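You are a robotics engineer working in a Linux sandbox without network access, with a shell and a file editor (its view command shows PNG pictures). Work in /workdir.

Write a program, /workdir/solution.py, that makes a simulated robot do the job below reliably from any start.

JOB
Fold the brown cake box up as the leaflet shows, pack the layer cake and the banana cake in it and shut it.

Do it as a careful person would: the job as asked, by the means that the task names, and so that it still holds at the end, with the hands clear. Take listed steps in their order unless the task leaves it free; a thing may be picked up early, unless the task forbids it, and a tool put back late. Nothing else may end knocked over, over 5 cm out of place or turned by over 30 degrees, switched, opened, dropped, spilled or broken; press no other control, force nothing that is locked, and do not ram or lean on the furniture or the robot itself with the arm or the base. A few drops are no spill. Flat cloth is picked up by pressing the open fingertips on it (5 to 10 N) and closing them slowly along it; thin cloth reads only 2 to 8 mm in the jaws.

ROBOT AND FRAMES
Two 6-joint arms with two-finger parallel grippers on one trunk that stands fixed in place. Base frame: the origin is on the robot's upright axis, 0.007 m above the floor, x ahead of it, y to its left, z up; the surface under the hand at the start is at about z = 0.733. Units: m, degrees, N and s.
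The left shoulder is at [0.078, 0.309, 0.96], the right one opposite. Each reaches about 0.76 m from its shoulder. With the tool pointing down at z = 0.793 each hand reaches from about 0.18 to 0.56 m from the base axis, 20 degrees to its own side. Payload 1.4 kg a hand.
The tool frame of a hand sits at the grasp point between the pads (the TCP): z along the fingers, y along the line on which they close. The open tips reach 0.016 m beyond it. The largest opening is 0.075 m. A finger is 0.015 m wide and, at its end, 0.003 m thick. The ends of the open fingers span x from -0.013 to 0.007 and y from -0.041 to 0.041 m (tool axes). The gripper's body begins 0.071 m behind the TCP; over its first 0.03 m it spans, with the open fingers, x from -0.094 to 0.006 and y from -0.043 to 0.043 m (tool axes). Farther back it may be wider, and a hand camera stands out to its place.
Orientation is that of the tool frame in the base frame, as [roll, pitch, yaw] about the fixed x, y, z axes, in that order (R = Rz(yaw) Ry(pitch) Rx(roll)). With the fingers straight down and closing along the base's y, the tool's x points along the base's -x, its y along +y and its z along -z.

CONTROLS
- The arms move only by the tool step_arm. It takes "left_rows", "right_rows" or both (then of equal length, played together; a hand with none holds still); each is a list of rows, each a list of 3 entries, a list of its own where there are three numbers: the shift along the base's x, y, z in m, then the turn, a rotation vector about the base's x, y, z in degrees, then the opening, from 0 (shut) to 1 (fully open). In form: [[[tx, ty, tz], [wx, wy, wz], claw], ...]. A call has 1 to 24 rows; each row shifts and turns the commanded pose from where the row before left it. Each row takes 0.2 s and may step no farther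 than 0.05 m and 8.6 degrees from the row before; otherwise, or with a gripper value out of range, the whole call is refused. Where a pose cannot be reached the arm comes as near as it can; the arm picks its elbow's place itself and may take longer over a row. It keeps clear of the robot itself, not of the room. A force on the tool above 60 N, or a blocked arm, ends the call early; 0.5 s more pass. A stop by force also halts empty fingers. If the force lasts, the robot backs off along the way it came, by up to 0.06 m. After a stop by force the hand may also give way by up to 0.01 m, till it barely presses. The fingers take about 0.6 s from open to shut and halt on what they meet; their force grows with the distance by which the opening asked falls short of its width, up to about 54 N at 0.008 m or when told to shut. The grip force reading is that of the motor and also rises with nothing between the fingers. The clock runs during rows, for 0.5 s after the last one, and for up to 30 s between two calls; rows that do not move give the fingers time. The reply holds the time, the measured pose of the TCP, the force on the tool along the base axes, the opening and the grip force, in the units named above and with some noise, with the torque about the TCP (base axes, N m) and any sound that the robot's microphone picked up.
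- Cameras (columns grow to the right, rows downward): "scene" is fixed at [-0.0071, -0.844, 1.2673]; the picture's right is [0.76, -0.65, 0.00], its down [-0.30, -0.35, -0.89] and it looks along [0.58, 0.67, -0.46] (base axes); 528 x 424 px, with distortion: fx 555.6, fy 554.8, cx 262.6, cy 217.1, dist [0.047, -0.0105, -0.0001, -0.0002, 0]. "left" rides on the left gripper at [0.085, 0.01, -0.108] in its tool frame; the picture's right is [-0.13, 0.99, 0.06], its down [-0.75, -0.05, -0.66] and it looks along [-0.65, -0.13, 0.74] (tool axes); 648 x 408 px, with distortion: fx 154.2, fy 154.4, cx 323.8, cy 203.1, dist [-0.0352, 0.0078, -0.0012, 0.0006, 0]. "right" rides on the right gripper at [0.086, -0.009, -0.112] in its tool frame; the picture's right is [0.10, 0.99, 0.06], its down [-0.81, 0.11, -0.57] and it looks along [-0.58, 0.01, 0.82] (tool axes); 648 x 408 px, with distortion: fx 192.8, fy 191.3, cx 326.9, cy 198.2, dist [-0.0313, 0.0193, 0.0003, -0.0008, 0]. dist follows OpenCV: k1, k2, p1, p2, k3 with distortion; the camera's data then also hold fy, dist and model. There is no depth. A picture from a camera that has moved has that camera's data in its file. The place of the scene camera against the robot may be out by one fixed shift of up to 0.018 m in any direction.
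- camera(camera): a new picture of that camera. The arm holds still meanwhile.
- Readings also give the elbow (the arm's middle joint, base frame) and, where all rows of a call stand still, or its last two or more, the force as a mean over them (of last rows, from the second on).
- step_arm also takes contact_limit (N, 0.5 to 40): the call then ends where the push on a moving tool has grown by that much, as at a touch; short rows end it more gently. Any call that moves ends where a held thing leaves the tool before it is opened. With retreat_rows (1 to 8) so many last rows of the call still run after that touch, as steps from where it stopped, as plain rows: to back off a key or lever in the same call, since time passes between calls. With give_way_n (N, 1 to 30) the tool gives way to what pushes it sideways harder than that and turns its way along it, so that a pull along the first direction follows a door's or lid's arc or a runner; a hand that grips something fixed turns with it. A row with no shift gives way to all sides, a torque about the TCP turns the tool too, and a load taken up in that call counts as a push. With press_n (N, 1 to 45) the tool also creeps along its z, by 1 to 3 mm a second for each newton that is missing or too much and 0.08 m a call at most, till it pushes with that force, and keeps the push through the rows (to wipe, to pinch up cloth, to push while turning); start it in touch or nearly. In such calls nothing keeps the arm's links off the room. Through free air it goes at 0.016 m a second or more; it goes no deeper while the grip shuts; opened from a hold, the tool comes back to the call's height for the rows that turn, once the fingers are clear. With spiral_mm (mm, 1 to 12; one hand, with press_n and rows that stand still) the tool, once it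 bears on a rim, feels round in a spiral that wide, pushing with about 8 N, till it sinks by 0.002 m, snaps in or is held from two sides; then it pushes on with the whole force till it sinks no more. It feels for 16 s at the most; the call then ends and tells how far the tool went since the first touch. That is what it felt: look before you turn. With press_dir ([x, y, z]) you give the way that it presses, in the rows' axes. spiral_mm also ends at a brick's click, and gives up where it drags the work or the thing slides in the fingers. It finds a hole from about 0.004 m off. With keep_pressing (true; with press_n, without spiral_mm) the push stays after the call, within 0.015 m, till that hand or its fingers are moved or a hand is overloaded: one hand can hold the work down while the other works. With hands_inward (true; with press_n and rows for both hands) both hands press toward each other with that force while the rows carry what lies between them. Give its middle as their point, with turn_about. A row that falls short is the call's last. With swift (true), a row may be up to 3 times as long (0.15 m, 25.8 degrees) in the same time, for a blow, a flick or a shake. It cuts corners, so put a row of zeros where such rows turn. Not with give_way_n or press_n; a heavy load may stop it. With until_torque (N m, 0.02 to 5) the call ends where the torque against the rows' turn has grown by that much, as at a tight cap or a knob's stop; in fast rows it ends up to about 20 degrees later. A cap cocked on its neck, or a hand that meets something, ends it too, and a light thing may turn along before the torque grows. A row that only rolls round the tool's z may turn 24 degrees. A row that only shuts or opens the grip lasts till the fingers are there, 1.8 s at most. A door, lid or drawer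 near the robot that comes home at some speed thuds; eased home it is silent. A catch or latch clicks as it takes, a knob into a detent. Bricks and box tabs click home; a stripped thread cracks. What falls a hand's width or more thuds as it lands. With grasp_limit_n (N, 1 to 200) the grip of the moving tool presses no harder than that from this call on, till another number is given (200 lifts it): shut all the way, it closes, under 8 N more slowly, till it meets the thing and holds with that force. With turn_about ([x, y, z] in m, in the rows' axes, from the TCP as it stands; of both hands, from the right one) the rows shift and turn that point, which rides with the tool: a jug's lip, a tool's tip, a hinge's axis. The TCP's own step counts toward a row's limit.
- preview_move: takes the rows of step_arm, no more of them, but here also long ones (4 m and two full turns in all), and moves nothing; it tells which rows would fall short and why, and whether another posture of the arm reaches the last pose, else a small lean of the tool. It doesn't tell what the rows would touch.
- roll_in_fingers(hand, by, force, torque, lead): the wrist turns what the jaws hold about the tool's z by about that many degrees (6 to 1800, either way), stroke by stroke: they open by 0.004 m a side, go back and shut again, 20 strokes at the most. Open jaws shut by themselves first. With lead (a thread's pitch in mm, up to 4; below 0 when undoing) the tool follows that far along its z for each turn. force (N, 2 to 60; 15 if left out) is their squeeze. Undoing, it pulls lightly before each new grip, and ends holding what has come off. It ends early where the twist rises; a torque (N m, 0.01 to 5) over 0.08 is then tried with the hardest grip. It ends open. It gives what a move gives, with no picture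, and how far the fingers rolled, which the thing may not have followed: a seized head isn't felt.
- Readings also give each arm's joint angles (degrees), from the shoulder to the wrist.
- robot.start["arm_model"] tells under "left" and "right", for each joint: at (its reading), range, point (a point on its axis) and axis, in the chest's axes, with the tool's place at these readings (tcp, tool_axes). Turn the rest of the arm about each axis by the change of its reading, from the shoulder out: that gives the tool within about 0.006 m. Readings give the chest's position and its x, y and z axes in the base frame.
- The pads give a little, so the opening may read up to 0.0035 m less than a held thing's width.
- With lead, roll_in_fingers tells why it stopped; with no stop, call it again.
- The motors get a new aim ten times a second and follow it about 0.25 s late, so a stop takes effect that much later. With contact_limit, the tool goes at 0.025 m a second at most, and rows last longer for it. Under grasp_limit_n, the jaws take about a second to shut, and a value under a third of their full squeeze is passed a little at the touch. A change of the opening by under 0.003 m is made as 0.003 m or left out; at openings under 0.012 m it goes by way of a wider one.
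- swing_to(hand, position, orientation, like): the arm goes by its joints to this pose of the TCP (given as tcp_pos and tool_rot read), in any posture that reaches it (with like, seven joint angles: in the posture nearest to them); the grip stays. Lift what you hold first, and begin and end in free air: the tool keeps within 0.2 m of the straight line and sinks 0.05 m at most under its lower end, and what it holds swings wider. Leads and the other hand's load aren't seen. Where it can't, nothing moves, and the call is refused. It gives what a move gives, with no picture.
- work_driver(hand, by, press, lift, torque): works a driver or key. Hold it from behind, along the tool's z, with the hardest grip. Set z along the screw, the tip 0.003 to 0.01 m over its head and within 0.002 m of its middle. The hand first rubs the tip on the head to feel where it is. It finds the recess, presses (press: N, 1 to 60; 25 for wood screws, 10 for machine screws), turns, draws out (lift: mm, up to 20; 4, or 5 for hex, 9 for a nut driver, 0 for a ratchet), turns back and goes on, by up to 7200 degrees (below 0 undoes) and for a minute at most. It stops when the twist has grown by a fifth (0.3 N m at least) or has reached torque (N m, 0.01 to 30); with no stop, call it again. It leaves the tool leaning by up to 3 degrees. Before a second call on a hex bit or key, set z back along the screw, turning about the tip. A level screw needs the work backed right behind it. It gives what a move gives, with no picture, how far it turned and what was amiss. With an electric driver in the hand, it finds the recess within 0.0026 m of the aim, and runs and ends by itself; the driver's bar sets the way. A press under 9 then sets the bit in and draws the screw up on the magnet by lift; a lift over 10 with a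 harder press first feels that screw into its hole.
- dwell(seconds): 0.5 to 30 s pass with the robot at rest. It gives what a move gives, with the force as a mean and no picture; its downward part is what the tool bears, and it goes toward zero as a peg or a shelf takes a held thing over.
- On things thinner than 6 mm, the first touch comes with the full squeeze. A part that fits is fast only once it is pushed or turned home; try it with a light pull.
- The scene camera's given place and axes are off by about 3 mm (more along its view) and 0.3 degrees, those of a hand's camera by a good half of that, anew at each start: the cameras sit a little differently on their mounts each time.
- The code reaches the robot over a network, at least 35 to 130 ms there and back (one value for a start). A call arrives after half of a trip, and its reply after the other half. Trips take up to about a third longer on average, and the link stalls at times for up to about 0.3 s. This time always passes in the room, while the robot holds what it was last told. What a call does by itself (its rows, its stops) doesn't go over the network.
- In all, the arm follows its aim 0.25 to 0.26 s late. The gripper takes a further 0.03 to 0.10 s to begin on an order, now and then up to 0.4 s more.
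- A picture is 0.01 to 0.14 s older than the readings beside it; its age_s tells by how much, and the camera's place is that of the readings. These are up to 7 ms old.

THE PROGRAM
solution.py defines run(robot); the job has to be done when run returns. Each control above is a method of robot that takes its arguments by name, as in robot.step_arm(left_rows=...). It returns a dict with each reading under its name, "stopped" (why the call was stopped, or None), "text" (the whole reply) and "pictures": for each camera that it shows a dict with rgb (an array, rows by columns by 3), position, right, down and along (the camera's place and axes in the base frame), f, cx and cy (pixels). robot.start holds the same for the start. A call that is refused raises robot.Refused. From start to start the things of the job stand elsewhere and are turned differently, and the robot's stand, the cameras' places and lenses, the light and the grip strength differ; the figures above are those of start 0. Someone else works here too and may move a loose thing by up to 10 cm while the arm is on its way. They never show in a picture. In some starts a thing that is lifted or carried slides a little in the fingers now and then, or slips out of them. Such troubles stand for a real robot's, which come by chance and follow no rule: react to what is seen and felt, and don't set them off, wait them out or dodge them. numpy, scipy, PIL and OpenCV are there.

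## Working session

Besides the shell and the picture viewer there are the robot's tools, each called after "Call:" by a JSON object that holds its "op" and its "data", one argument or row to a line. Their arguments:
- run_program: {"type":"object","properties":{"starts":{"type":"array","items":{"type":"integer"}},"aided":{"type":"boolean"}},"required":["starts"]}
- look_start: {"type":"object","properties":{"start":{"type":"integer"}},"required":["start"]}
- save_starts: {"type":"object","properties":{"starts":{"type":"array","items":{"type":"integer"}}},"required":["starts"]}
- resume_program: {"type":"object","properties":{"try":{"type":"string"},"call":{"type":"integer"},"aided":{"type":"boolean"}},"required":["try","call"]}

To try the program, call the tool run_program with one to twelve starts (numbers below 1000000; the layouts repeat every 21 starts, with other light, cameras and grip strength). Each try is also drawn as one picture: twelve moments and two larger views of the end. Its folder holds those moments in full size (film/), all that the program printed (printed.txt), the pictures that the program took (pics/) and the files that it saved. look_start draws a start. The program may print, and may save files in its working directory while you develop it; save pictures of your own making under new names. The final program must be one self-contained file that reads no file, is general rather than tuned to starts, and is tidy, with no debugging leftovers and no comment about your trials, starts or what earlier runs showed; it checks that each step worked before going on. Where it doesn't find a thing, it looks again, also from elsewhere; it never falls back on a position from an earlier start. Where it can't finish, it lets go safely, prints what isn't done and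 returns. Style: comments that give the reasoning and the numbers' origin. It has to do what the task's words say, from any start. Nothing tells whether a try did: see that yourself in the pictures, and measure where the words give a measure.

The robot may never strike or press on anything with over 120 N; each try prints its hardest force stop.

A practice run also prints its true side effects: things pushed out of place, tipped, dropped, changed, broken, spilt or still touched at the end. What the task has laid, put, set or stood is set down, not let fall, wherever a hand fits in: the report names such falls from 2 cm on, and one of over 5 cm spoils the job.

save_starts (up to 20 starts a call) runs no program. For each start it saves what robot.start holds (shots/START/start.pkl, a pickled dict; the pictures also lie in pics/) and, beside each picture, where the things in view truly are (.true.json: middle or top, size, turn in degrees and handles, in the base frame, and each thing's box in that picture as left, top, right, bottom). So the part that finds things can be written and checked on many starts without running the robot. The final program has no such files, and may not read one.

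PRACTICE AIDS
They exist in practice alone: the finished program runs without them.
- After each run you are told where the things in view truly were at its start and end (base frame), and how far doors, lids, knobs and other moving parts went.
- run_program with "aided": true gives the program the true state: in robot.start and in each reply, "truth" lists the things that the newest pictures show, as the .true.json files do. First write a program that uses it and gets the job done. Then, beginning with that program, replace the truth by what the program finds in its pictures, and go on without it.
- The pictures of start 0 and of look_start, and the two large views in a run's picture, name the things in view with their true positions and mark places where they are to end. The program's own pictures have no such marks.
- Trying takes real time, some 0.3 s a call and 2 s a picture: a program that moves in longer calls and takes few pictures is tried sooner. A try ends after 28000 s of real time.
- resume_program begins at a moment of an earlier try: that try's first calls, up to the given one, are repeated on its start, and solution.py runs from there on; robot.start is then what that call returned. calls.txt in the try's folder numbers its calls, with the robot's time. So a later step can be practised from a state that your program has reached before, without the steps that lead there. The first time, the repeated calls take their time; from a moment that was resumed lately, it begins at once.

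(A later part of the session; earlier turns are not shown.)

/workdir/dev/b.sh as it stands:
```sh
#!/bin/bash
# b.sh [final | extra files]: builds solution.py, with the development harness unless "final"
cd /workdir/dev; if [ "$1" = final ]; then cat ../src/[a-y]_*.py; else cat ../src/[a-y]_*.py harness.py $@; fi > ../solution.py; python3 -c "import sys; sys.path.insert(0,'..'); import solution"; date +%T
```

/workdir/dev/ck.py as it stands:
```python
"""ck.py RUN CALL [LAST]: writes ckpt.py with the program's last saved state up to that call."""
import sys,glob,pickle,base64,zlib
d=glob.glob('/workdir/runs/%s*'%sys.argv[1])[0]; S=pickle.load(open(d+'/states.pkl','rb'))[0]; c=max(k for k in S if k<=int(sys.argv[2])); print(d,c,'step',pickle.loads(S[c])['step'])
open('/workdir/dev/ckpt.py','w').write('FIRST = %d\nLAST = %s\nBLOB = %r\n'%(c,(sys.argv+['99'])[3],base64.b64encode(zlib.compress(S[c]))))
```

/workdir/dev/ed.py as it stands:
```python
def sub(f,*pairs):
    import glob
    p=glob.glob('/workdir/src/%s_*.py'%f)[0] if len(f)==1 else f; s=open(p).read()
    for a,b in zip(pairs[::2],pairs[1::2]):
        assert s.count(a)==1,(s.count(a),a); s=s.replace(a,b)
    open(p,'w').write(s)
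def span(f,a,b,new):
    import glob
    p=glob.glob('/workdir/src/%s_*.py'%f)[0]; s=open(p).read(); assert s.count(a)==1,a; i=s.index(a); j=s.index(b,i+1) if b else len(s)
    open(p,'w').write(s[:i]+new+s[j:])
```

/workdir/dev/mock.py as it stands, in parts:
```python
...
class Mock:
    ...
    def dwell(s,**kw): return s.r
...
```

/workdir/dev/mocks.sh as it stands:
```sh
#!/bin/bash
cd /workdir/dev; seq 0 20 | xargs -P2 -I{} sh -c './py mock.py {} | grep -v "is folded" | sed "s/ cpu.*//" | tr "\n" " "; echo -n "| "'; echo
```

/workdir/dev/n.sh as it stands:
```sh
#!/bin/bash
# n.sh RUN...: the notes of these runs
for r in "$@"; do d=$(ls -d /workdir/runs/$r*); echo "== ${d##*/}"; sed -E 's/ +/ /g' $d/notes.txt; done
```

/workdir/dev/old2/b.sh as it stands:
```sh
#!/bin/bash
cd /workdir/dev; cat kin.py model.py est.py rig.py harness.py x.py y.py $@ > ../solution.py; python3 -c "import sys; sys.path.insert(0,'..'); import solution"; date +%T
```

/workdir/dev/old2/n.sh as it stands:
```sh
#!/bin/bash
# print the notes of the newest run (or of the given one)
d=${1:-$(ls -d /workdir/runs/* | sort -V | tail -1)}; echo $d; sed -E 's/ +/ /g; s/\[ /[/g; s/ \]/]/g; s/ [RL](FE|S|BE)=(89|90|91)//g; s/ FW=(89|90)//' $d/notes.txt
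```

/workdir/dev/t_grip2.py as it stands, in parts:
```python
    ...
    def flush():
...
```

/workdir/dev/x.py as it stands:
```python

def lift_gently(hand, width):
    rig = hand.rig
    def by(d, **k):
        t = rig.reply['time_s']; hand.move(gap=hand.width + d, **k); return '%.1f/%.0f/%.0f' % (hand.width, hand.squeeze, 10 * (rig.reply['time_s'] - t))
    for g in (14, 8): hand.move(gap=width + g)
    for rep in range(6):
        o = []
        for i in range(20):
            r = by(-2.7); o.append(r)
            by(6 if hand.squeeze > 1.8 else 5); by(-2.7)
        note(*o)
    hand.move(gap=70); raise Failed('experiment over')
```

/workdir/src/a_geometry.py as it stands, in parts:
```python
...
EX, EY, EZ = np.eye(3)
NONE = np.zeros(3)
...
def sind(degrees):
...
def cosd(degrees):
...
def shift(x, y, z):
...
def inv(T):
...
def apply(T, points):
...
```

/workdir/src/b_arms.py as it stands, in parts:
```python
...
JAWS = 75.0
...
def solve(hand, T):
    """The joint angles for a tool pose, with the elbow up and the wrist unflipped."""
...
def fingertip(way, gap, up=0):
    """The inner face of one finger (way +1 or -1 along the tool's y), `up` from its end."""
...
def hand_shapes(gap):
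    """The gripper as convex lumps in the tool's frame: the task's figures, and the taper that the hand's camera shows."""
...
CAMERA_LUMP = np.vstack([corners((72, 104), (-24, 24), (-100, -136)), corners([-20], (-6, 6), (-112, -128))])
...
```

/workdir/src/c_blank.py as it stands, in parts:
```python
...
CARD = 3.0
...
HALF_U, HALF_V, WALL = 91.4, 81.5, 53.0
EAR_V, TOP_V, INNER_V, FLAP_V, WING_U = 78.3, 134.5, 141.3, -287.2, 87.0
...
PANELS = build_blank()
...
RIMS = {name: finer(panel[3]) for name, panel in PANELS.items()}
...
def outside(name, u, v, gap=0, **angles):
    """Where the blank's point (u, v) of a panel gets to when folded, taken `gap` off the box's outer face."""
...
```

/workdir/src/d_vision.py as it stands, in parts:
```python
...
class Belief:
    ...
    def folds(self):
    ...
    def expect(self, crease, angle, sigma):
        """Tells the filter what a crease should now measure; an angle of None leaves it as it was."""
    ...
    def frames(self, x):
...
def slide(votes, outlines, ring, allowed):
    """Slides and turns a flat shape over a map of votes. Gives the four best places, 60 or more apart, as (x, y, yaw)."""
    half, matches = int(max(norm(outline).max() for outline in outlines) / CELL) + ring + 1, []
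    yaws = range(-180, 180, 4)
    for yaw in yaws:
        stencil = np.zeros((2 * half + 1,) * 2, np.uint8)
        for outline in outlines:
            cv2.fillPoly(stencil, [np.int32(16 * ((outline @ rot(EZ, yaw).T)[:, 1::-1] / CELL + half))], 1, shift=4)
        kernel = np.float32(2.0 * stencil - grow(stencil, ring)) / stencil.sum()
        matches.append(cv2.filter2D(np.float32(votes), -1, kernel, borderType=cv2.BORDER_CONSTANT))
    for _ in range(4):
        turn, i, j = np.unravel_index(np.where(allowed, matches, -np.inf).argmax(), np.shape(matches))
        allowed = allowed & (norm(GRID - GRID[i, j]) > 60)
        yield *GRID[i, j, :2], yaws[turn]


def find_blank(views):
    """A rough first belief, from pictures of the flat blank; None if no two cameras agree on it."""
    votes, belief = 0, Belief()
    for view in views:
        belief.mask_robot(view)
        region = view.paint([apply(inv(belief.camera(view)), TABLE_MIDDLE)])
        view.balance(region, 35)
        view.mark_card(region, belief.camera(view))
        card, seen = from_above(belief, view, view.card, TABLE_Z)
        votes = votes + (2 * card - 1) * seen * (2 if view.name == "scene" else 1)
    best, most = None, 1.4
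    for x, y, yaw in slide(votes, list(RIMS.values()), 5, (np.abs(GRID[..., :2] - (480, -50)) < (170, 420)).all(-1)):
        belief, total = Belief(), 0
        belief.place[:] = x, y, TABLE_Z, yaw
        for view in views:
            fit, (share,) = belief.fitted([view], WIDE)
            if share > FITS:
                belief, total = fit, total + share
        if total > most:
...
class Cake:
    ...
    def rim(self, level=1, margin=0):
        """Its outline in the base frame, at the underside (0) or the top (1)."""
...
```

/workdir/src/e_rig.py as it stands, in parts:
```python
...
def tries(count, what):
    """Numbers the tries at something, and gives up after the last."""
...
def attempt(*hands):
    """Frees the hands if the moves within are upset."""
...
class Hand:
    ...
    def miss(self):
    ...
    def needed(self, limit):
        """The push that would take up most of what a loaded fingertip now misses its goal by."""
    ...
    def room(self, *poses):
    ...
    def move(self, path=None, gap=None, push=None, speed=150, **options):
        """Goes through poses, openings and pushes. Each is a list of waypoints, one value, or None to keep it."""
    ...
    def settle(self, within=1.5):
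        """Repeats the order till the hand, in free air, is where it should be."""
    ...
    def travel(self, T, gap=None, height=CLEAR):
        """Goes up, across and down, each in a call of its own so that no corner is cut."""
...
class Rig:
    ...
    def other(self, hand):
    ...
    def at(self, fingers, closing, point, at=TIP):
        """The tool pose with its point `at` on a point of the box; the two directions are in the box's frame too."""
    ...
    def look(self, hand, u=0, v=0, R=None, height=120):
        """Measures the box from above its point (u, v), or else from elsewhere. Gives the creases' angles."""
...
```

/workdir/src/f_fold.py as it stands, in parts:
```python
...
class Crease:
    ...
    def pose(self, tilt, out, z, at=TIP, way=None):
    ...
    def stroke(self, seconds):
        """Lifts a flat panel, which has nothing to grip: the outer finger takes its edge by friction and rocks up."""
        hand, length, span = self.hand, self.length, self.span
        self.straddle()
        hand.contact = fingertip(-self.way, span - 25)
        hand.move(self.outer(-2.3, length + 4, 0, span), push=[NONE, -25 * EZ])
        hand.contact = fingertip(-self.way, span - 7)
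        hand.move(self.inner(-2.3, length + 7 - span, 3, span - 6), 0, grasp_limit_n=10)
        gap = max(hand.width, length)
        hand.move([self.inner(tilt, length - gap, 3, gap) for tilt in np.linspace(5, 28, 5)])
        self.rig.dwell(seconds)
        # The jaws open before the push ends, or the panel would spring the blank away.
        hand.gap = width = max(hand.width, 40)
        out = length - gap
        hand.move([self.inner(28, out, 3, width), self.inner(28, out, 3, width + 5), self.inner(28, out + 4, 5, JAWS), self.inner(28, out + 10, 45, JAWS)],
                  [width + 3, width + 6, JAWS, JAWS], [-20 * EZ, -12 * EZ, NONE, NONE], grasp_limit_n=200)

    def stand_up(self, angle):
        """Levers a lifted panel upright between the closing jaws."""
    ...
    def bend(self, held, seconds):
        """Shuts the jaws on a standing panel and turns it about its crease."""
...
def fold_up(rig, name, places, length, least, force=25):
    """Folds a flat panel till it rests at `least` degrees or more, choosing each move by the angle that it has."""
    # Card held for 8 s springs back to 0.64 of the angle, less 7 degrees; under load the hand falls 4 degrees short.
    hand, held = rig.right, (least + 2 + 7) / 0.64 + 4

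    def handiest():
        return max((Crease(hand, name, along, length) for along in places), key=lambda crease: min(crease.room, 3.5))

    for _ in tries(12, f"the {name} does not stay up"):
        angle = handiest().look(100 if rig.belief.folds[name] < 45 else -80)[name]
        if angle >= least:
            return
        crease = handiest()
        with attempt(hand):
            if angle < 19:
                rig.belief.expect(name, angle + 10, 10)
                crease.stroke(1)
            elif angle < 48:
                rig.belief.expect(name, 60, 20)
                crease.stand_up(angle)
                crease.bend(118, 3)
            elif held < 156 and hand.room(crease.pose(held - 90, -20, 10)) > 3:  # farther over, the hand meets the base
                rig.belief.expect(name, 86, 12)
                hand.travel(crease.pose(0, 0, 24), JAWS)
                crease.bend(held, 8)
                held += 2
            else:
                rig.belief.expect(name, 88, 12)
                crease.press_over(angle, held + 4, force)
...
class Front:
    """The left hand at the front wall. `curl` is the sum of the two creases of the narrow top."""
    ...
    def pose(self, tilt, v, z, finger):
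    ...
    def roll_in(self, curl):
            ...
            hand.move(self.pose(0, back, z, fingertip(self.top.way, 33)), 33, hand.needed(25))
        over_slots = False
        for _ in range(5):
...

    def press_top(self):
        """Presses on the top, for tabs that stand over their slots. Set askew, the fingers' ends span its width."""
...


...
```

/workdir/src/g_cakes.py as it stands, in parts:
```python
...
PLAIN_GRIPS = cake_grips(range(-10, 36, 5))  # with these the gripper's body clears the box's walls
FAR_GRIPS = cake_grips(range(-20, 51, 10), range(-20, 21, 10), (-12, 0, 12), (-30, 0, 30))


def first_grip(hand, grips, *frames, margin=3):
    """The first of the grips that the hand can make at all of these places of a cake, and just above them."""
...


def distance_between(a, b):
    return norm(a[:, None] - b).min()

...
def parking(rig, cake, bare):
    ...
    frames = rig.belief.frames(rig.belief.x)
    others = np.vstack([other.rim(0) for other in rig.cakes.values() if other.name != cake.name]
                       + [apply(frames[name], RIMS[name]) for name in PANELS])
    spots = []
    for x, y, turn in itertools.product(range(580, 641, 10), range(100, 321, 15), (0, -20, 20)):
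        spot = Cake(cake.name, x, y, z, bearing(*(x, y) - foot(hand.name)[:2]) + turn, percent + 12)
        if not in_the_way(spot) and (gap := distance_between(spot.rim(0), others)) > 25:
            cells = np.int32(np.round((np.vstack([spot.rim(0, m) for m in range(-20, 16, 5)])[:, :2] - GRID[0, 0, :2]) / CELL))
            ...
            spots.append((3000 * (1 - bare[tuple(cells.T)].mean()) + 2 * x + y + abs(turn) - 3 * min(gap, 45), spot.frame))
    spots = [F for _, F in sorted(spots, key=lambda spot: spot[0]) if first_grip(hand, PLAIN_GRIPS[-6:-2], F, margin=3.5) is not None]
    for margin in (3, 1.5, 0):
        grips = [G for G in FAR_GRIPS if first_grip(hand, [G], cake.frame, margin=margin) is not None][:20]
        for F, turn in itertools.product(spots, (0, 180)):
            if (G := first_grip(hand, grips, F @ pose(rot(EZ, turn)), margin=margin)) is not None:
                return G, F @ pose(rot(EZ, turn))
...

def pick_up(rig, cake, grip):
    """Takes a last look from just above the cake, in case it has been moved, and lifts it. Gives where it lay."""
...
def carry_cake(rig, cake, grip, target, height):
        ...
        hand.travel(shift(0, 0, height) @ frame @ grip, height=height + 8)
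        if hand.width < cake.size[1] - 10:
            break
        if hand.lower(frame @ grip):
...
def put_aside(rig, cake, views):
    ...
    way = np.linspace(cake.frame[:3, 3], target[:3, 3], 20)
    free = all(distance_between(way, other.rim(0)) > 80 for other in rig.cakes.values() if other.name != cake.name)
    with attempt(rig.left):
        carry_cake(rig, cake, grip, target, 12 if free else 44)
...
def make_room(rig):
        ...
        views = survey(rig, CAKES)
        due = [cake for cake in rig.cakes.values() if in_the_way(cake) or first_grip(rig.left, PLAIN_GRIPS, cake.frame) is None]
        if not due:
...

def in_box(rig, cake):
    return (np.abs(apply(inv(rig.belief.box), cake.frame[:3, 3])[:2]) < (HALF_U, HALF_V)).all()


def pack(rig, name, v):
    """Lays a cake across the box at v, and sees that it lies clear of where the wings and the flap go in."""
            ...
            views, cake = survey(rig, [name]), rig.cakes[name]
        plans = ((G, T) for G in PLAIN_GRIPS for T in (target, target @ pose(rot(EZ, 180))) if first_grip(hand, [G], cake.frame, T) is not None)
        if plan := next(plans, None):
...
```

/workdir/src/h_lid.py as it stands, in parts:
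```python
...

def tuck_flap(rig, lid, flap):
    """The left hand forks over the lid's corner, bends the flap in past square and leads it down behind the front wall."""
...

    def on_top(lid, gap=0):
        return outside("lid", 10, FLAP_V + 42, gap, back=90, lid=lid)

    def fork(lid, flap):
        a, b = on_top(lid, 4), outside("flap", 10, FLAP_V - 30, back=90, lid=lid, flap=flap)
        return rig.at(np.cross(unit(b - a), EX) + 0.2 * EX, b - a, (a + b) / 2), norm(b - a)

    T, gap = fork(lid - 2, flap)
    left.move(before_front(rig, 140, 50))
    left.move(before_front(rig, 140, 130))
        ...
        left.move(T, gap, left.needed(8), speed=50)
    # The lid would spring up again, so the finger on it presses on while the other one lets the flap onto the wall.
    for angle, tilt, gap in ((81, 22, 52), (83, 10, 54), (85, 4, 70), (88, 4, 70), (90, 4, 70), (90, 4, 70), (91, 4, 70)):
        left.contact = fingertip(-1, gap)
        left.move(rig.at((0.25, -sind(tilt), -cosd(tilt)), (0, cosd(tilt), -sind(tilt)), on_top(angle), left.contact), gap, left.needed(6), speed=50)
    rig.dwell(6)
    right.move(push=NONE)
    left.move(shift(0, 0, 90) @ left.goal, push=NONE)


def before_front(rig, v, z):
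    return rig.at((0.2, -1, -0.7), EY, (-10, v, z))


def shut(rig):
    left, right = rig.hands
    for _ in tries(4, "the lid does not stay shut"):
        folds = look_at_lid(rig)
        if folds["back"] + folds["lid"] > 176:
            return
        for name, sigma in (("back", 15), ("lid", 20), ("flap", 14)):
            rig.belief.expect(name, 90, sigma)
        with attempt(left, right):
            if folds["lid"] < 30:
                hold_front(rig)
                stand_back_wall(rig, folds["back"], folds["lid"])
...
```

```bash
cd /workdir/dev && cat > /tmp/e1.py <<'E'
import sys; sys.path.insert(0,'/workdir/dev')
from ed import *
span('g','def lift_gently','def pick_up','''def holds(hand, width, least):
    """Whether the jaws have a cake of this width with some squeeze. Empty, they read up to 0.3 N or have shut."""
    return hand.width > width - 8 and (hand.squeeze > least or hand.gap == 0)


def lift_gently(hand, width):
    """Closes in on a cake till the jaws just feel it, and lifts it a little. It dents at 7 N, or 2 mm too deep."""
    # A force limit is passed at the touch, so the jaws go by width instead. They step by whole mm from where they are,
    # 3 at the least, and may make a late step twice. So only the least step ever touches, and near the cake each one
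    # reaches 1 mm farther than the last. It is asked for a little short, so that a touch doesn't prompt another.
    for _ in range(30):
        hand.move(gap=hand.width - 2.7)
        if hand.squeeze > 1.8:
            if abs(hand.goal[2, 1]) > 0.1:  # jaws that lean across the cake have to follow it as it turns into them
                hand.move(gap=0, grasp_limit_n=1)
            hand.move(shift(0, 0, 14) @ hand.goal, speed=60)
            hand.settle(9)
            if holds(hand, width, 1.5):
                return
            hand.move(shift(0, 0, -14) @ hand.goal, speed=60)
        if hand.width < width - 5:
            break
        if hand.width < width + 7:
            hand.move(gap=hand.width + 5)
            hand.move(gap=hand.width - 2.7)
    raise Upset


''')
span('g','def first_grip','def distance_between','''def clears(T, frame, size):
    """Whether the hand keeps 8 mm off a block that stands on a frame."""
    return (np.abs(apply(inv(frame) @ T, HAND_CLOUD)) > np.multiply(size, (0.5, 0.5, 1)) + 8).any(1).all()


def first_grip(rig, cake, grips, *frames, margin=3):
    """The first of the grips that the left hand can make at all of these places of a cake, and just above them."""
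    def possible(T):
        return (room(solve("left", T)) > -9 and rig.left.room(T, shift(0, 0, 40) @ T) > margin
                and all(in_box(rig, other) or clears(T, other.frame, other.size) for other in others(rig, cake)))

    return next((G for G in grips if all(possible(F @ G) for F in frames)), None)


def others(rig, cake):
    return [other for other in rig.cakes.values() if other.name != cake.name]


def in_box(rig, cake):
    return (np.abs(apply(inv(rig.belief.box), cake.frame[:3, 3])[:2]) < (HALF_U, HALF_V)).all()


''')
sub('g','''        if hand.width < cake.size[1] - 10:
''','''        if not holds(hand, cake.size[1], 0.45):
''',
'''def in_box(rig, cake):
    return (np.abs(apply(inv(rig.belief.box), cake.frame[:3, 3])[:2]) < (HALF_U, HALF_V)).all()


def pack''','def pack',
'''(-12, 0, 12), (-30, 0, 30))
''','''(-12, 0, 12), (-30, 0, 30))
HAND_CLOUD = np.vstack([np.linspace(a, b, 5) for lump in hand_shapes(JAWS) + [CAMERA_LUMP] for a, b in itertools.combinations(lump, 2)])
''',
'''    others = np.vstack([other.rim(0) for other in rig.cakes.values() if other.name != cake.name]
                       + [apply(frames[name], RIMS[name]) for name in PANELS])
''','''    taken = np.vstack([other.rim(0) for other in others(rig, cake)] + [apply(frames[name], RIMS[name]) for name in PANELS])
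''','spot.rim(0), others)','spot.rim(0), taken)',
'first_grip(hand, PLAIN_GRIPS[-6:-2]','first_grip(rig, cake, PLAIN_GRIPS[-6:-2]',
'first_grip(hand, [G], cake.frame, margin','first_grip(rig, cake, [G], cake.frame, margin',
'first_grip(hand, grips, F','first_grip(rig, cake, grips, F',
'for other in rig.cakes.values() if other.name != cake.name)\n    with','for other in others(rig, cake))\n    with',
'first_grip(rig.left, PLAIN','first_grip(rig, cake, PLAIN',
'first_grip(hand, [G], cake.frame, T)','first_grip(rig, cake, [G], cake.frame, T)')
sub('f','push=[NONE, -25 * EZ])','push=[NONE, -32 * EZ])','span - 6), 0, grasp_limit_n=10)','span - 6), 0, grasp_limit_n=16)  # under 13 N the edge slips',
'[-20 * EZ, -12 * EZ, NONE, NONE]','[-25 * EZ, -14 * EZ, NONE, NONE]')
span('f','    for _ in tries(12, f"the {name} does not stay up"):','                crease.bend(118, 3)','''    def measured():
        for _ in range(2):
            low = rig.belief.folds[name] < 45
            if low == (handiest().look(100 if low else -80)[name] < 45):
                break
            rig.belief.expect(name, None, 15)
        return rig.belief.folds[name]

    levered = False
    for _ in tries(12, f"the {name} does not stay up"):
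        if (angle := measured()) >= least:
            return
        crease, levered = handiest(), 21 < angle < 48 and not (levered and angle < 30)
        with attempt(hand):
            if angle < 30 and not levered:
                rig.belief.expect(name, angle + 10, 10)
                crease.stroke(1)
            elif levered:
                rig.belief.expect(name, 60, 20)
                crease.stand_up(angle - 4)  # a finger that expects the edge too high comes down on top of it
''')
span('f','        over_slots = False','    def press_top','''        for _ in range(4):
            self.squeeze(4, 200)
            if not self.locked and hand.width < 3 * CARD + 2:
                # The tabs stand over their slots, and the slipping pads drag them down.
                self.squeeze(20, 14)
                hand.move(push=-30 * EZ)
            hand.move(gap=hand.width + 5, push=NONE, grasp_limit_n=200)
            if self.locked:
                break
        hand.move(gap=JAWS)

    def squeeze(self, z, force):
        """Takes both walls between the fingertips at a height, and rocks them."""
        hand, poses = self.hand, [self.pose(tilt, HALF_V + CARD / 2, z, fingertip(self.top.way, 12)) for tilt in (8, 0)]
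        hand.move(gap=23, push=NONE, grasp_limit_n=200)
        hand.move(poses[1])
        for _ in range(3):
            if abs(hand.miss[2]) > 4:
                hand.move(push=hand.needed(12))
        hand.move(gap=0, grasp_limit_n=force)
        hand.move(poses, push=-2 * EZ, speed=30)
        self.rig.dwell(2)

''')
span('h','    # The lid would spring up again','def before_front','''    # The lid would spring up again, so the finger on it presses on while the other one lets the flap onto the wall.
    press_lid(rig, [(81, 22, 52), (83, 10, 54), (85, 2, 70)])
    right.move(push=NONE)


def press_lid(rig, stations):
    """One finger presses the lid through stations of (angle, hand's lean, opening) and on down till it is flush.
    By then the hand leans so that the other finger can't land on the front wall."""
    left = rig.left
    for angle, tilt, gap in stations + [(angle, -8, 70) for angle in (87, 89, 90, 90, 90.5)]:
        push, left.contact = left.needed(14) * (0.3, 0.3, 1), fingertip(-1, gap)
        left.move(over_lid(rig, angle, tilt, gap), gap, push, speed=50)
    rig.dwell(6)
    left.move(shift(0, 0, 90) @ left.goal, push=NONE)


''')
sub('h','''    def on_top(lid, gap=0):
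        return outside("lid", 10, FLAP_V + 42, gap, back=90, lid=lid)

''','','def tuck_flap','''def on_top(lid, gap=0):
    return outside("lid", 10, FLAP_V + 42, gap, back=90, lid=lid)


def over_lid(rig, lid, tilt, gap):
    return rig.at((0.25, -sind(tilt), -cosd(tilt)), (0, cosd(tilt), -sind(tilt)), on_top(lid), fingertip(-1, gap))


def tuck_flap''',
'''        if folds["back"] + folds["lid"] > 176:
            return
''','''        ajar = 180 - folds["back"] - folds["lid"]
        if ajar < 3:
            return
''','''            if folds["lid"] < 30:
                hold_front''','''            if ajar < 12:  # so low, the flap can only be inside
                left.travel(over_lid(rig, 86 - ajar, -8, 70), 70, 100)
                press_lid(rig, [(90 - ajar, -8, 70)])
                continue
            if folds["lid"] < 30:
                hold_front''')
E
python3 /tmp/e1.py && cat mocks.sh && ./b.sh && ./py mock.py 0 | tail -3 | cut -c1-300; ./py ck.py 055_start5 362 4 && ./b.sh ckpt.py
```

```text
#!/bin/bash
cd /workdir/dev; seq 0 20 | xargs -P2 -I{} sh -c './py mock.py {} | grep -v "is folded" | sed "s/ cpu.*//" | tr "\n" " "; echo -n "| "'; echo
17:16:54
The box is folded, packed and shut.
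0 789 138 4 cpu 11
/workdir/runs/055_start5 358 step 4
17:17:05
```

Call:
{"op": "resume_program", "data": {
  "try": "055_start5",
  "call": 358,
  "aided": true
}}

```text
start 5: the program ran to its end; ended at 663 s after 55 calls; force stops 0; side effects: none; picture: runs/060_start5/film.png
truly, at the start (base frame, m): brown cake box middle [0.488, -0.129, 0.746], turned 174.0 degrees; layer cake middle [0.45, 0.303, 0.759], turned 161.0 degrees; brown cake box inside top [0.487, -0.131, 0.747], turned 174.0 degrees; banana cake middle [0.654, 0.12, 0.759], turned 58.0 degrees; brown cake box right side middle [0.37, -0.117, 0.746], turned to 0.0 degrees (shut 90.0, open 0.0); brown cake box right back ear middle [0.36, -0.225, 0.746], turned to 0.0 degrees (shut 90.0, open 0.0); brown cake box right front ear middle [0.381, -0.01, 0.746], turned to -0.0 degrees (shut 90.0, open 0.0); brown cake box right lid wing middle [0.36, -0.332, 0.746], turned to 0.0 degrees (shut 90.0, open 0.0); brown cake box back wall middle [0.477, -0.237, 0.746], turned to -0.0 degrees (shut 90.0, open 0.0); brown cake box front wall middle [0.498, -0.021, 0.746], turned to -0.0 degrees (shut 90.0, open 0.0); brown cake box lid middle [0.467, -0.339, 0.746], turned to 0.0 degrees (shut 90.0, open 0.0); brown cake box wall top middle [0.501, 0.008, 0.746], turned to -0.0 degrees (shut 90.0, open 0.0); brown cake box inner wall middle [0.504, 0.038, 0.746], turned to -0.0 degrees (shut 90.0, open 0.0); brown cake box left side middle [0.605, -0.141, 0.746], turned to 0.0 degrees (shut 90.0, open 0.0); brown cake box left back ear middle [0.594, -0.248, 0.746], turned to 0.0 degrees (shut 90.0, open 0.0); brown cake box lid flap middle [0.457, -0.437, 0.746], turned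 to 0.0 degrees (shut 90.0, open 0.0)
truly, at the end (base frame, m): brown cake box middle [0.423, -0.016, 0.746], turned -179.0 degrees; layer cake middle [0.606, 0.263, 0.759], turned 177.0 degrees; brown cake box inside top [0.423, -0.018, 0.747], turned -179.0 degrees; banana cake middle [0.609, 0.13, 0.759], turned -18.0 degrees; brown cake box lid flap middle [0.426, -0.326, 0.746], turned to 0.0 degrees (shut 90.0, open 0.0); brown cake box right lid wing middle [0.318, -0.232, 0.746], turned to 0.1 degrees (shut 90.0, open 0.0); brown cake box lid middle [0.425, -0.227, 0.746], turned to 0.0 degrees (shut 90.0, open 0.0); brown cake box right front ear middle [0.359, 0.062, 0.773], turned to 89.6 degrees (shut 90.0, open 0.0); brown cake box wall top middle [0.422, 0.062, 0.799], turned to 79.5 degrees (shut 90.0, open 0.0); brown cake box front wall middle [0.422, 0.066, 0.772], turned to 89.6 degrees (shut 90.0, open 0.0); brown cake box left lid wing middle [0.532, -0.229, 0.746], turned to 0.1 degrees (shut 90.0, open 0.0); brown cake box inner wall middle [0.422, 0.059, 0.774], turned to 99.6 degrees (shut 90.0, open 0.0); brown cake box left front ear middle [0.484, 0.063, 0.773], turned to 89.6 degrees (shut 90.0, open 0.0); brown cake box back wall middle [0.424, -0.124, 0.746], turned to -0.0 degrees (shut 90.0, open 0.0); brown cake box right back ear middle [0.361, -0.095, 0.773], turned to 90.3 degrees (shut 90.0, open 0.0); brown cake box right side middle [0.331, -0.017, 0.772], turned to 88.8 degrees (shut 90.0, open 0.0)
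truly, parts that move: brown cake box right side turns from 90 (shut) to 0 (open) degrees: 0 at the start, 0 to 142.7 on the way, 88.8 at the end; brown cake box right back ear turns from 90 (shut) to 0 (open) degrees: 0 at the start, -18.2 to 153.2 on the way, 90.3 at the end; brown cake box right front ear turns from 90 (shut) to 0 (open) degrees: -0 at the start, -18.3 to 148.3 on the way, 89.6 at the end; brown cake box right lid wing turns from 90 (shut) to 0 (open) degrees: 0 at the start, 0 to 0.1 on the way, 0.1 at the end; brown cake box back wall turns from 90 (shut) to 0 (open) degrees: -0 at the start, -1.4 to 0.7 on the way, -0 at the end; brown cake box front wall turns from 90 (shut) to 0 (open) degrees: -0 at the start, -2.5 to 90.7 on the way, 89.6 at the end; brown cake box lid turns from 90 (shut) to 0 (open) degrees: 0 at the start, -0.1 to 1.2 on the way, 0 at the end; brown cake box wall top turns from 90 (shut) to 0 (open) degrees: -0 at the start, -0.1 to 97.9 on the way, 79.5 at the end
The box is folded, packed and shut.
```

```bash
cd /workdir/dev && ./n.sh 060 | cut -c1-600; ./py tr.py 060 left 376 420 front top inner
```

```text
== 060_start5
[409] <362 93,89 2,1,0 TO~12> swing_up: nfe=93 ffe=93 FR=91 TO=48 IN=30 LEFT {405 heard: click, click} roll_in: ns=89 nfe=90 ffe=90 TO=80 IN=100 #4 done
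[413] END cpu 2
376 2 g75 w75 0N -1,135,44 -2,73,84 F 1,-2,-2 | 87.3 10.3 19.9  
377 2 g75 w75 0N -2,124,39 -3,61,79 F 2,-4,-4 | 90.5 17.1 27.1  
378 2 g75 w75 0N -2,115,30 -2,51,69 F 2,-4,-5 | 90.6 38.1 29.7  
379 1 g75 w75 0N 5,113,25 4,49,64 F -5,-5,-2 | 90.6 48.1 29.7  
380 st w75 0N -2,113,25 -2,49,64 F 2,-5,-5 | 90.6 48.5 29.7  
381 3 g50 w50 0N 0,81,30 -1,42,62 F 0,-4,-4 | 90.7 55.5 27.3  
382 4 g46 w47 0N -8,84,28 -8,42,50 F 5,-6,-3 | 90.7 67.9 28.8  
383 5 g42 w42 1N -7,85,31 -7,45,42 F 3,-8,-6 | 90.6 74.3 37.4  
384 5 g39 w39 2N 7,77,34 7,39,35 F -7,-1,-6 | 90.5 86.1 41.7  
385 2 g36 w36 2N -8,86,27 -9,50,27 F 5,-8,-9 | 90.5 90.9 44.4  
386 1 g31 w31 3N -1,80,23 -1,50,23 F -2,0,-1 | 90.5 96.9 49.8 d1,4,0,0 STOP
387 st w31 4N -1,80,21 -1,49,21 F -1,0,1 | 90.4 96.9 49.3 d0,4,0,0 
388 1 g31 w31 4N 1,80,20 1,49,21 F -4,-4,-12 | 90.5 97.9 50.9 d0,3,0,0 
389 1 g31 w31 3N 0,81,18 0,50,18 F -4,-6,-11 | 90.5 97.8 52.2 d0,3,0,0 
390 1 g33 w32 4N -2,81,12 -2,49,12 F -4,-6,-10 | 90.5 97.8 53.8 d0,3,0,0 
391 1 g33 w32 4N -6,81,4 -6,49,4 F -2,-6,-12 | 90.4 97.5 55.9 d0,3,0,0 
392 1 g33 w32 4N -8,83,4 -8,51,4 F 0,-7,-12 | 90.4 97.5 55.9 d0,3,0,0 
393 6 g23 w27 28N -6,84,1 -7,57,1 F -1,-4,2 | 90.2 95.0 63.7 d0,3,0,0 
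394 1 g23 w24 13N -1,81,2 -1,56,3 F -4,1,2 | 88.8 89.9 72.7 d0,3,0,0 
395 1 g0 w8 44N -15,84,2 -15,76,2 F 6,-3,-1 | 90.0 70.2 110.0 d1,3,0,0 
396 8 g0 w8 44N -2,79,3 -2,70,3 F -4,0,-2 | 90.3 73.1 107.2 d2,5,0,1 
397 dw w8 44N -8,82,3 -8,74,3 F 0,-3,-4 | 90.3 73.1 107.2 d2,5,0,1 
398 1 g23 w24 0N -2,80,4 -3,56,4 F -4,3,1 | 89.7 75.5 103.5 d2,5,0,1 
399 1 g23 w24 0N -10,84,11 -10,60,11 F 1,-1,2 | 89.6 76.1 102.9 d2,5,0,1 
400 1 g23 w24 1N -7,84,16 -8,61,16 F 1,-1,1 | 89.6 76.5 102.5 d2,5,0,1 
401 1 g23 w24 0N -7,84,18 -8,60,18 F 1,0,1 | 89.6 76.7 102.3 d2,5,0,1 
402 1 g0 w9 29N -5,82,21 -6,73,21 F 0,-1,-1 | 90.3 79.1 101.3 d2,5,0,1 
403 8 g0 w9 12N -15,88,19 -15,78,19 F 7,-7,-4 | 90.3 78.7 101.7 d2,5,0,1 
404 dw w9 12N -8,83,20 -9,74,20 F 2,-3,-3 | 90.3 78.7 101.7 d2,5,0,1 
405 12 g0 w9 13N -5,80,22 -5,71,22 F 0,-1,-27 | 90.4 79.8 100.6 d2,5,0,1 
406 12 g14 w14 1N -10,83,13 -10,69,12 F 0,-2,1 | 89.6 79.5 99.6 d2,5,0,1 
407 1 g75 w75 0N -4,106,16 -5,31,16 F -2,0,1 | 89.6 79.5 99.6 d2,5,0,1 
408 2 g75 w75 0N -11,112,66 -12,37,65 F 6,-2,1 | 89.6 79.5 99.6 d2,5,0,1 
409 10 g75 w75 0N -69,383,159 -108,319,159 F -4,0,-1 | 89.6 79.5 99.6 d2,5,0,1 
410 1 g75 w75 0N -75,385,155 -114,321,156 F 2,1,0 | 89.6 79.5 99.6 d2,5,0,1 
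411 st w75 0N -72,386,155 -111,322,156 F 0,1,0 | 89.6 79.5 99.6 d2,5,0,1 
412 st w75 0N -74,386,155 -113,322,156 F 1,0,0 | 89.6 79.5 99.6 d2,5,0,1 
413 st w75 0N -74,386,155 -112,322,156 F 0,0,0 | 89.6 79.5 99.6 d2,5,0,1 
```

```bash
cd /workdir/dev && cat > x.py <<'E'

_sq = Front.squeeze
def squeeze(self, z, force):
    if z == 4 and not hasattr(self, 'did'):
        self.did = 1; hand = self.hand
        _sq(self, 20, 14)
        if hand.width > 11:
            hand.move(gap=0, grasp_limit_n=200)
            hand.move([self.pose(tilt, HALF_V + CARD / 2, 20, fingertip(self.top.way, 12)) for tilt in (8, 0)], speed=30); self.rig.dwell(2)
        hand.move(push=-30 * EZ, grasp_limit_n=14)
        if self.locked: return
    _sq(self, z, force)
Front.squeeze = squeeze
E
./b.sh ckpt.py x.py
```

```text
17:32:06
```

Call:
{"op": "resume_program", "data": {
  "try": "055_start5",
  "call": 358,
  "aided": true
}}

```text
start 5: the program ran to its end; ended at 685 s after 66 calls; force stops 0; side effects: none; picture: runs/061_start5/film.png
truly, at the start (base frame, m): brown cake box middle [0.488, -0.129, 0.746], turned 174.0 degrees; layer cake middle [0.45, 0.303, 0.759], turned 161.0 degrees; brown cake box inside top [0.487, -0.131, 0.747], turned 174.0 degrees; banana cake middle [0.654, 0.12, 0.759], turned 58.0 degrees; brown cake box right side middle [0.37, -0.117, 0.746], turned to 0.0 degrees (shut 90.0, open 0.0); brown cake box right back ear middle [0.36, -0.225, 0.746], turned to 0.0 degrees (shut 90.0, open 0.0); brown cake box right front ear middle [0.381, -0.01, 0.746], turned to -0.0 degrees (shut 90.0, open 0.0); brown cake box right lid wing middle [0.36, -0.332, 0.746], turned to 0.0 degrees (shut 90.0, open 0.0); brown cake box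 back wall middle [0.477, -0.237, 0.746], turned to -0.0 degrees (shut 90.0, open 0.0); brown cake box front wall middle [0.498, -0.021, 0.746], turned to -0.0 degrees (shut 90.0, open 0.0); brown cake box lid middle [0.467, -0.339, 0.746], turned to 0.0 degrees (shut 90.0, open 0.0); brown cake box wall top middle [0.501, 0.008, 0.746], turned to -0.0 degrees (shut 90.0, open 0.0); brown cake box inner wall middle [0.504, 0.038, 0.746], turned to -0.0 degrees (shut 90.0, open 0.0); brown cake box left side middle [0.605, -0.141, 0.746], turned to 0.0 degrees (shut 90.0, open 0.0); brown cake box left back ear middle [0.594, -0.248, 0.746], turned to 0.0 degrees (shut 90.0, open 0.0); brown cake box lid flap middle [0.457, -0.437, 0.746], turned to 0.0 degrees (shut 90.0, open 0.0)
truly, at the end (base frame, m): brown cake box middle [0.423, -0.015, 0.746], turned -179.0 degrees; layer cake middle [0.606, 0.263, 0.759], turned 177.0 degrees; brown cake box inside top [0.423, -0.017, 0.747], turned -179.0 degrees; banana cake middle [0.609, 0.13, 0.759], turned -18.0 degrees; brown cake box lid flap middle [0.427, -0.325, 0.746], turned to 0.0 degrees (shut 90.0, open 0.0); brown cake box right lid wing middle [0.319, -0.231, 0.746], turned to 0.1 degrees (shut 90.0, open 0.0); brown cake box lid middle [0.426, -0.226, 0.746], turned to 0.0 degrees (shut 90.0, open 0.0); brown cake box right front ear middle [0.359, 0.062, 0.773], turned to 89.6 degrees (shut 90.0, open 0.0); brown cake box wall top middle [0.422, 0.063, 0.799], turned to 79.3 degrees (shut 90.0, open 0.0); brown cake box front wall middle [0.422, 0.067, 0.772], turned to 89.6 degrees (shut 90.0, open 0.0); brown cake box inner wall middle [0.422, 0.06, 0.774], turned to 99.8 degrees (shut 90.0, open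 0.0); brown cake box left lid wing middle [0.534, -0.228, 0.746], turned to 0.1 degrees (shut 90.0, open 0.0); brown cake box left front ear middle [0.485, 0.064, 0.773], turned to 89.6 degrees (shut 90.0, open 0.0); brown cake box back wall middle [0.425, -0.123, 0.746], turned to -0.0 degrees (shut 90.0, open 0.0); brown cake box right back ear middle [0.361, -0.094, 0.773], turned to 90.2 degrees (shut 90.0, open 0.0); brown cake box right side middle [0.331, -0.016, 0.772], turned to 88.8 degrees (shut 90.0, open 0.0)
truly, parts that move: brown cake box right side turns from 90 (shut) to 0 (open) degrees: 0 at the start, 0 to 90.1 on the way, 88.8 at the end; brown cake box right back ear turns from 90 (shut) to 0 (open) degrees: 0 at the start, 0 to 90.3 on the way, 90.2 at the end; brown cake box right front ear turns from 90 (shut) to 0 (open) degrees: -0 at the start, -0 to 95.7 on the way, 89.6 at the end; brown cake box right lid wing turns from 90 (shut) to 0 (open) degrees: 0 at the start, 0 to 0.1 on the way, 0.1 at the end; brown cake box back wall turns from 90 (shut) to 0 (open) degrees: -0 at the start, -0 to 4.2 on the way, -0 at the end; brown cake box front wall turns from 90 (shut) to 0 (open) degrees: -0 at the start, -0 to 90.7 on the way, 89.6 at the end; brown cake box lid turns from 90 (shut) to 0 (open) degrees: 0 at the start, 0 to 0 on the way, 0 at the end; brown cake box wall top turns from 90 (shut) to 0 (open) degrees: -0 at the start, -0 to 97.3 on the way, 79.3 at the end
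The box is folded, packed and shut.
```

```bash
cd /workdir/dev && ./n.sh 061 | cut -c1-600; ./py tr.py 061 left 392 420 front top inner | head -24
```

```text
== 061_start5
[420] <362 94,91 2,1,0 TO~12> swing_up: nfe=93 ffe=92 FR=91 TO=48 IN=30 LEFT {416 heard: click, click} roll_in: ns=89 nfe=90 TO=79 IN=100 #4 done
[424] END cpu 1
392 1 g33 w32 3N -6,80,4 -6,48,4 F -3,-4,-10 | 90.4 97.3 56.3 d0,2,0,0 
393 5 g23 w26 17N -12,85,1 -12,59,1 F 2,-4,3 | 89.7 91.8 68.9 d0,2,0,0 
394 1 g23 w24 11N -7,84,1 -7,60,1 F -2,0,7 | 88.8 90.1 72.4 d0,2,0,0 
395 2 g23 w24 9N -8,85,2 -7,61,2 F -1,0,9 | 88.8 89.0 74.0 d0,2,0,0 
396 2 g23 w24 6N 0,79,7 1,55,7 F -8,6,13 | 88.8 87.7 76.0 d1,2,2,0 
397 2 g23 w24 6N -4,81,13 -4,57,13 F -3,5,11 | 88.8 87.2 76.6 d1,2,5,0 
398 1 g0 w23 12N -8,85,13 -8,62,13 F 0,1,10 | 88.8 86.3 78.0 d1,2,6,0 
399 10 g0 w19 10N -11,83,4 -11,64,5 F 1,0,1 | 88.9 78.7 89.7 d1,2,0,0 
400 dw w19 9N -12,86,4 -12,67,4 F 2,-3,1 | 88.9 78.3 90.2 d1,2,0,0 
401 1 g0 w8 49N -9,81,4 -9,73,4 F -1,-1,2 | 89.9 71.1 109.1 d1,2,0,0 
402 8 g0 w8 49N -23,91,3 -23,82,3 F 10,-8,2 | 90.3 73.0 107.3 d1,5,0,0 
403 dw w8 50N -13,84,4 -13,76,3 F 2,-3,3 | 90.3 73.0 107.2 d1,5,0,0 
404 12 g0 w9 18N -2,77,8 -2,68,8 F -4,1,-22 | 90.3 74.2 106.0 d1,5,0,0 
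405 12 g23 w22 0N -9,84,11 -9,62,10 F 0,-2,2 | 89.6 76.2 102.8 d1,5,0,0 
406 1 g23 w22 0N -2,79,4 -2,57,5 F -3,1,-1 | 89.6 76.4 102.6 d1,5,0,0 
407 1 g0 w8 52N -6,81,5 -6,72,5 F -1,-2,-3 | 90.4 76.5 103.9 d1,5,0,0 
408 8 g0 w8 52N -10,83,4 -10,75,4 F 2,-3,-4 | 90.3 75.6 104.7 d2,6,0,1 
409 dw w8 51N -12,84,4 -12,75,3 F 3,-3,-2 | 90.3 75.6 104.7 d2,6,0,1 
410 1 g23 w24 0N -8,82,5 -9,59,5 F 2,-1,-1 | 89.6 76.4 102.6 d2,6,0,1 
411 1 g23 w24 0N 0,78,13 0,54,13 F -5,3,2 | 89.6 76.6 102.5 d2,6,0,1 
412 1 g23 w24 0N -6,82,17 -6,59,17 F 0,0,2 | 89.6 76.7 102.3 d2,6,0,1 
413 1 g0 w9 32N -14,87,18 -14,78,18 F 6,-4,0 | 90.4 79.0 101.4 d2,6,0,1 
414 8 g0 w9 13N -10,84,18 -10,75,18 F 3,-4,-4 | 90.4 78.9 101.4 d2,6,0,1 
415 dw w9 14N -8,83,19 -8,74,18 F 1,-3,-3 | 90.4 78.9 101.4 d2,6,0,1 
```

```bash
cd /workdir/dev && ./py tr.py 055_start5 left 392 408 front top inner; for r in 055_start3 055_start8 055_start9 051_start0 051_start1 051_start2 047_start4 044_start7; do c=$(grep -o '{[0-9]* heard: click' ../runs/$r*/notes.txt | head -1 | tr -dc 0-9); [ -n "$c" ] && echo $r $(./py tr.py $r left $((c-22)) $((c+1)) top | awk '$3=="g0"||$2=="dw"{ if($2=="dw"){split($5,a,","); print $3,$4,"z"a[3],$10"|"} else {split($6,a,","); print $4,$5,"z"a[3],$11";"}}' | tail -9); done
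```

```text
392 2 g31 w31 6N -11,88,20 -11,57,19 F 7,-12,-13 | 90.5 74.4 75.7 d-4,4,0,0 
393 1 g31 w31 5N -9,89,19 -9,58,18 F 6,-13,-14 | 90.5 75.1 75.6 d-4,4,0,0 
394 1 g33 w33 6N -6,86,14 -6,53,14 F 4,-11,-13 | 90.5 75.6 75.6 d-4,4,0,0 
395 1 g33 w33 6N -4,84,7 -4,51,7 F 3,-10,-15 | 90.4 76.6 76.0 d-4,4,0,0 
396 1 g33 w33 6N -3,85,5 -3,52,4 F 2,-12,-17 | 90.2 77.0 75.6 d-4,4,0,-1 
397 8 g18 w16 2N 0,82,3 0,65,3 F 0,0,0 | 89.4 69.1 103.3 d-4,5,0,0 STOP
398 st w16 2N -2,83,3 -2,67,3 F 2,-1,-1 | 89.4 69.0 103.2 d-4,4,0,0 
399 1 g18 w16 2N -6,86,3 -5,69,3 F 4,-2,-2 | 89.4 69.0 103.2 d-4,4,0,0 
400 1 g0 w8 52N -11,89,2 -11,80,2 F 8,-6,-3 | 90.2 68.4 111.7 d-4,4,0,0 
401 8 g0 w8 52N -3,85,3 -3,76,3 F 2,-4,-4 | 90.3 68.9 111.2 d-3,6,0,1 
402 dw w8 52N -4,84,3 -4,76,2 F 3,-4,-2 | 90.3 68.9 111.2 d-3,6,0,1 
403 12 g0 w9 13N 7,76,7 7,67,7 F -4,2,-26 | 90.3 71.3 108.8 d-3,6,0,1 
404 12 g0 w9 14N -5,86,2 -5,77,2 F 3,-4,-1 | 90.3 71.3 108.8 d-3,6,0,1 
405 1 g18 w18 2N 0,81,3 -1,63,3 F 0,1,1 | 89.2 65.7 104.0 d-3,6,0,1 
406 1 g18 w18 2N -1,83,3 -1,64,2 F -1,0,5 | 89.2 65.7 104.0 d-3,6,0,1 
407 1 g0 w8 50N -5,85,3 -5,77,2 F 2,-4,0 | 90.3 67.4 112.6 d-3,6,0,1 
055_start3 w8 49N z2 71.3; w8 49N z3 71.5; w8 49N z3 71.5| w9 14N z10 72.2; w9 15N z3 72.2; w9 55N z12 76.3; w8 55N z10 76.4; w9 55N z12 76.4| w9 11N z19 79.6;
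055_start8 w9 56N z2 75.8; w9 56N z2 76.5; w9 56N z2 76.6| w9 13N z9 77.0; w9 14N z2 77.2; w8 55N z5 78.7; w8 56N z5 79.8;
055_start9 w10 51N z1 69.1; w9 42N z2 74.1; w9 42N z2 74.2| w9 12N z6 74.9; w9 12N z3 75.0; w8 52N z1 77.9; w8 50N z2 79.4; w8 52N z1 79.4| w9 14N z6 79.7;
051_start0 w9 23N z6 73.0| w9 24N z0 73.1; w0 42N z74 76.7; w0 42N z74 76.8; w0 41N z62 76.9; w0 41N z60 77.0; w0 41N z58 77.0; w0 42N z59 77.1; w0 41N z17 80.5;
051_start1 w9 24N z8 74.2| w9 24N z2 74.4; w0 44N z73 78.2; w0 44N z74 78.2; w0 44N z76 78.3; w0 44N z65 78.4; w0 44N z60 78.4; w0 44N z59 78.5; w0 44N z14 80.4;
047_start4 w9 22N z8 72.6| w9 23N z4 72.6; w0 36N z76 77.3; w0 35N z76 77.4; w0 35N z62 77.5; w0 35N z58 77.5; w0 35N z60 77.6; w0 35N z59 77.7; w0 35N z59 93.8;
```

```bash
cd /workdir/dev && ./b.sh
```

```text
17:35:45
```

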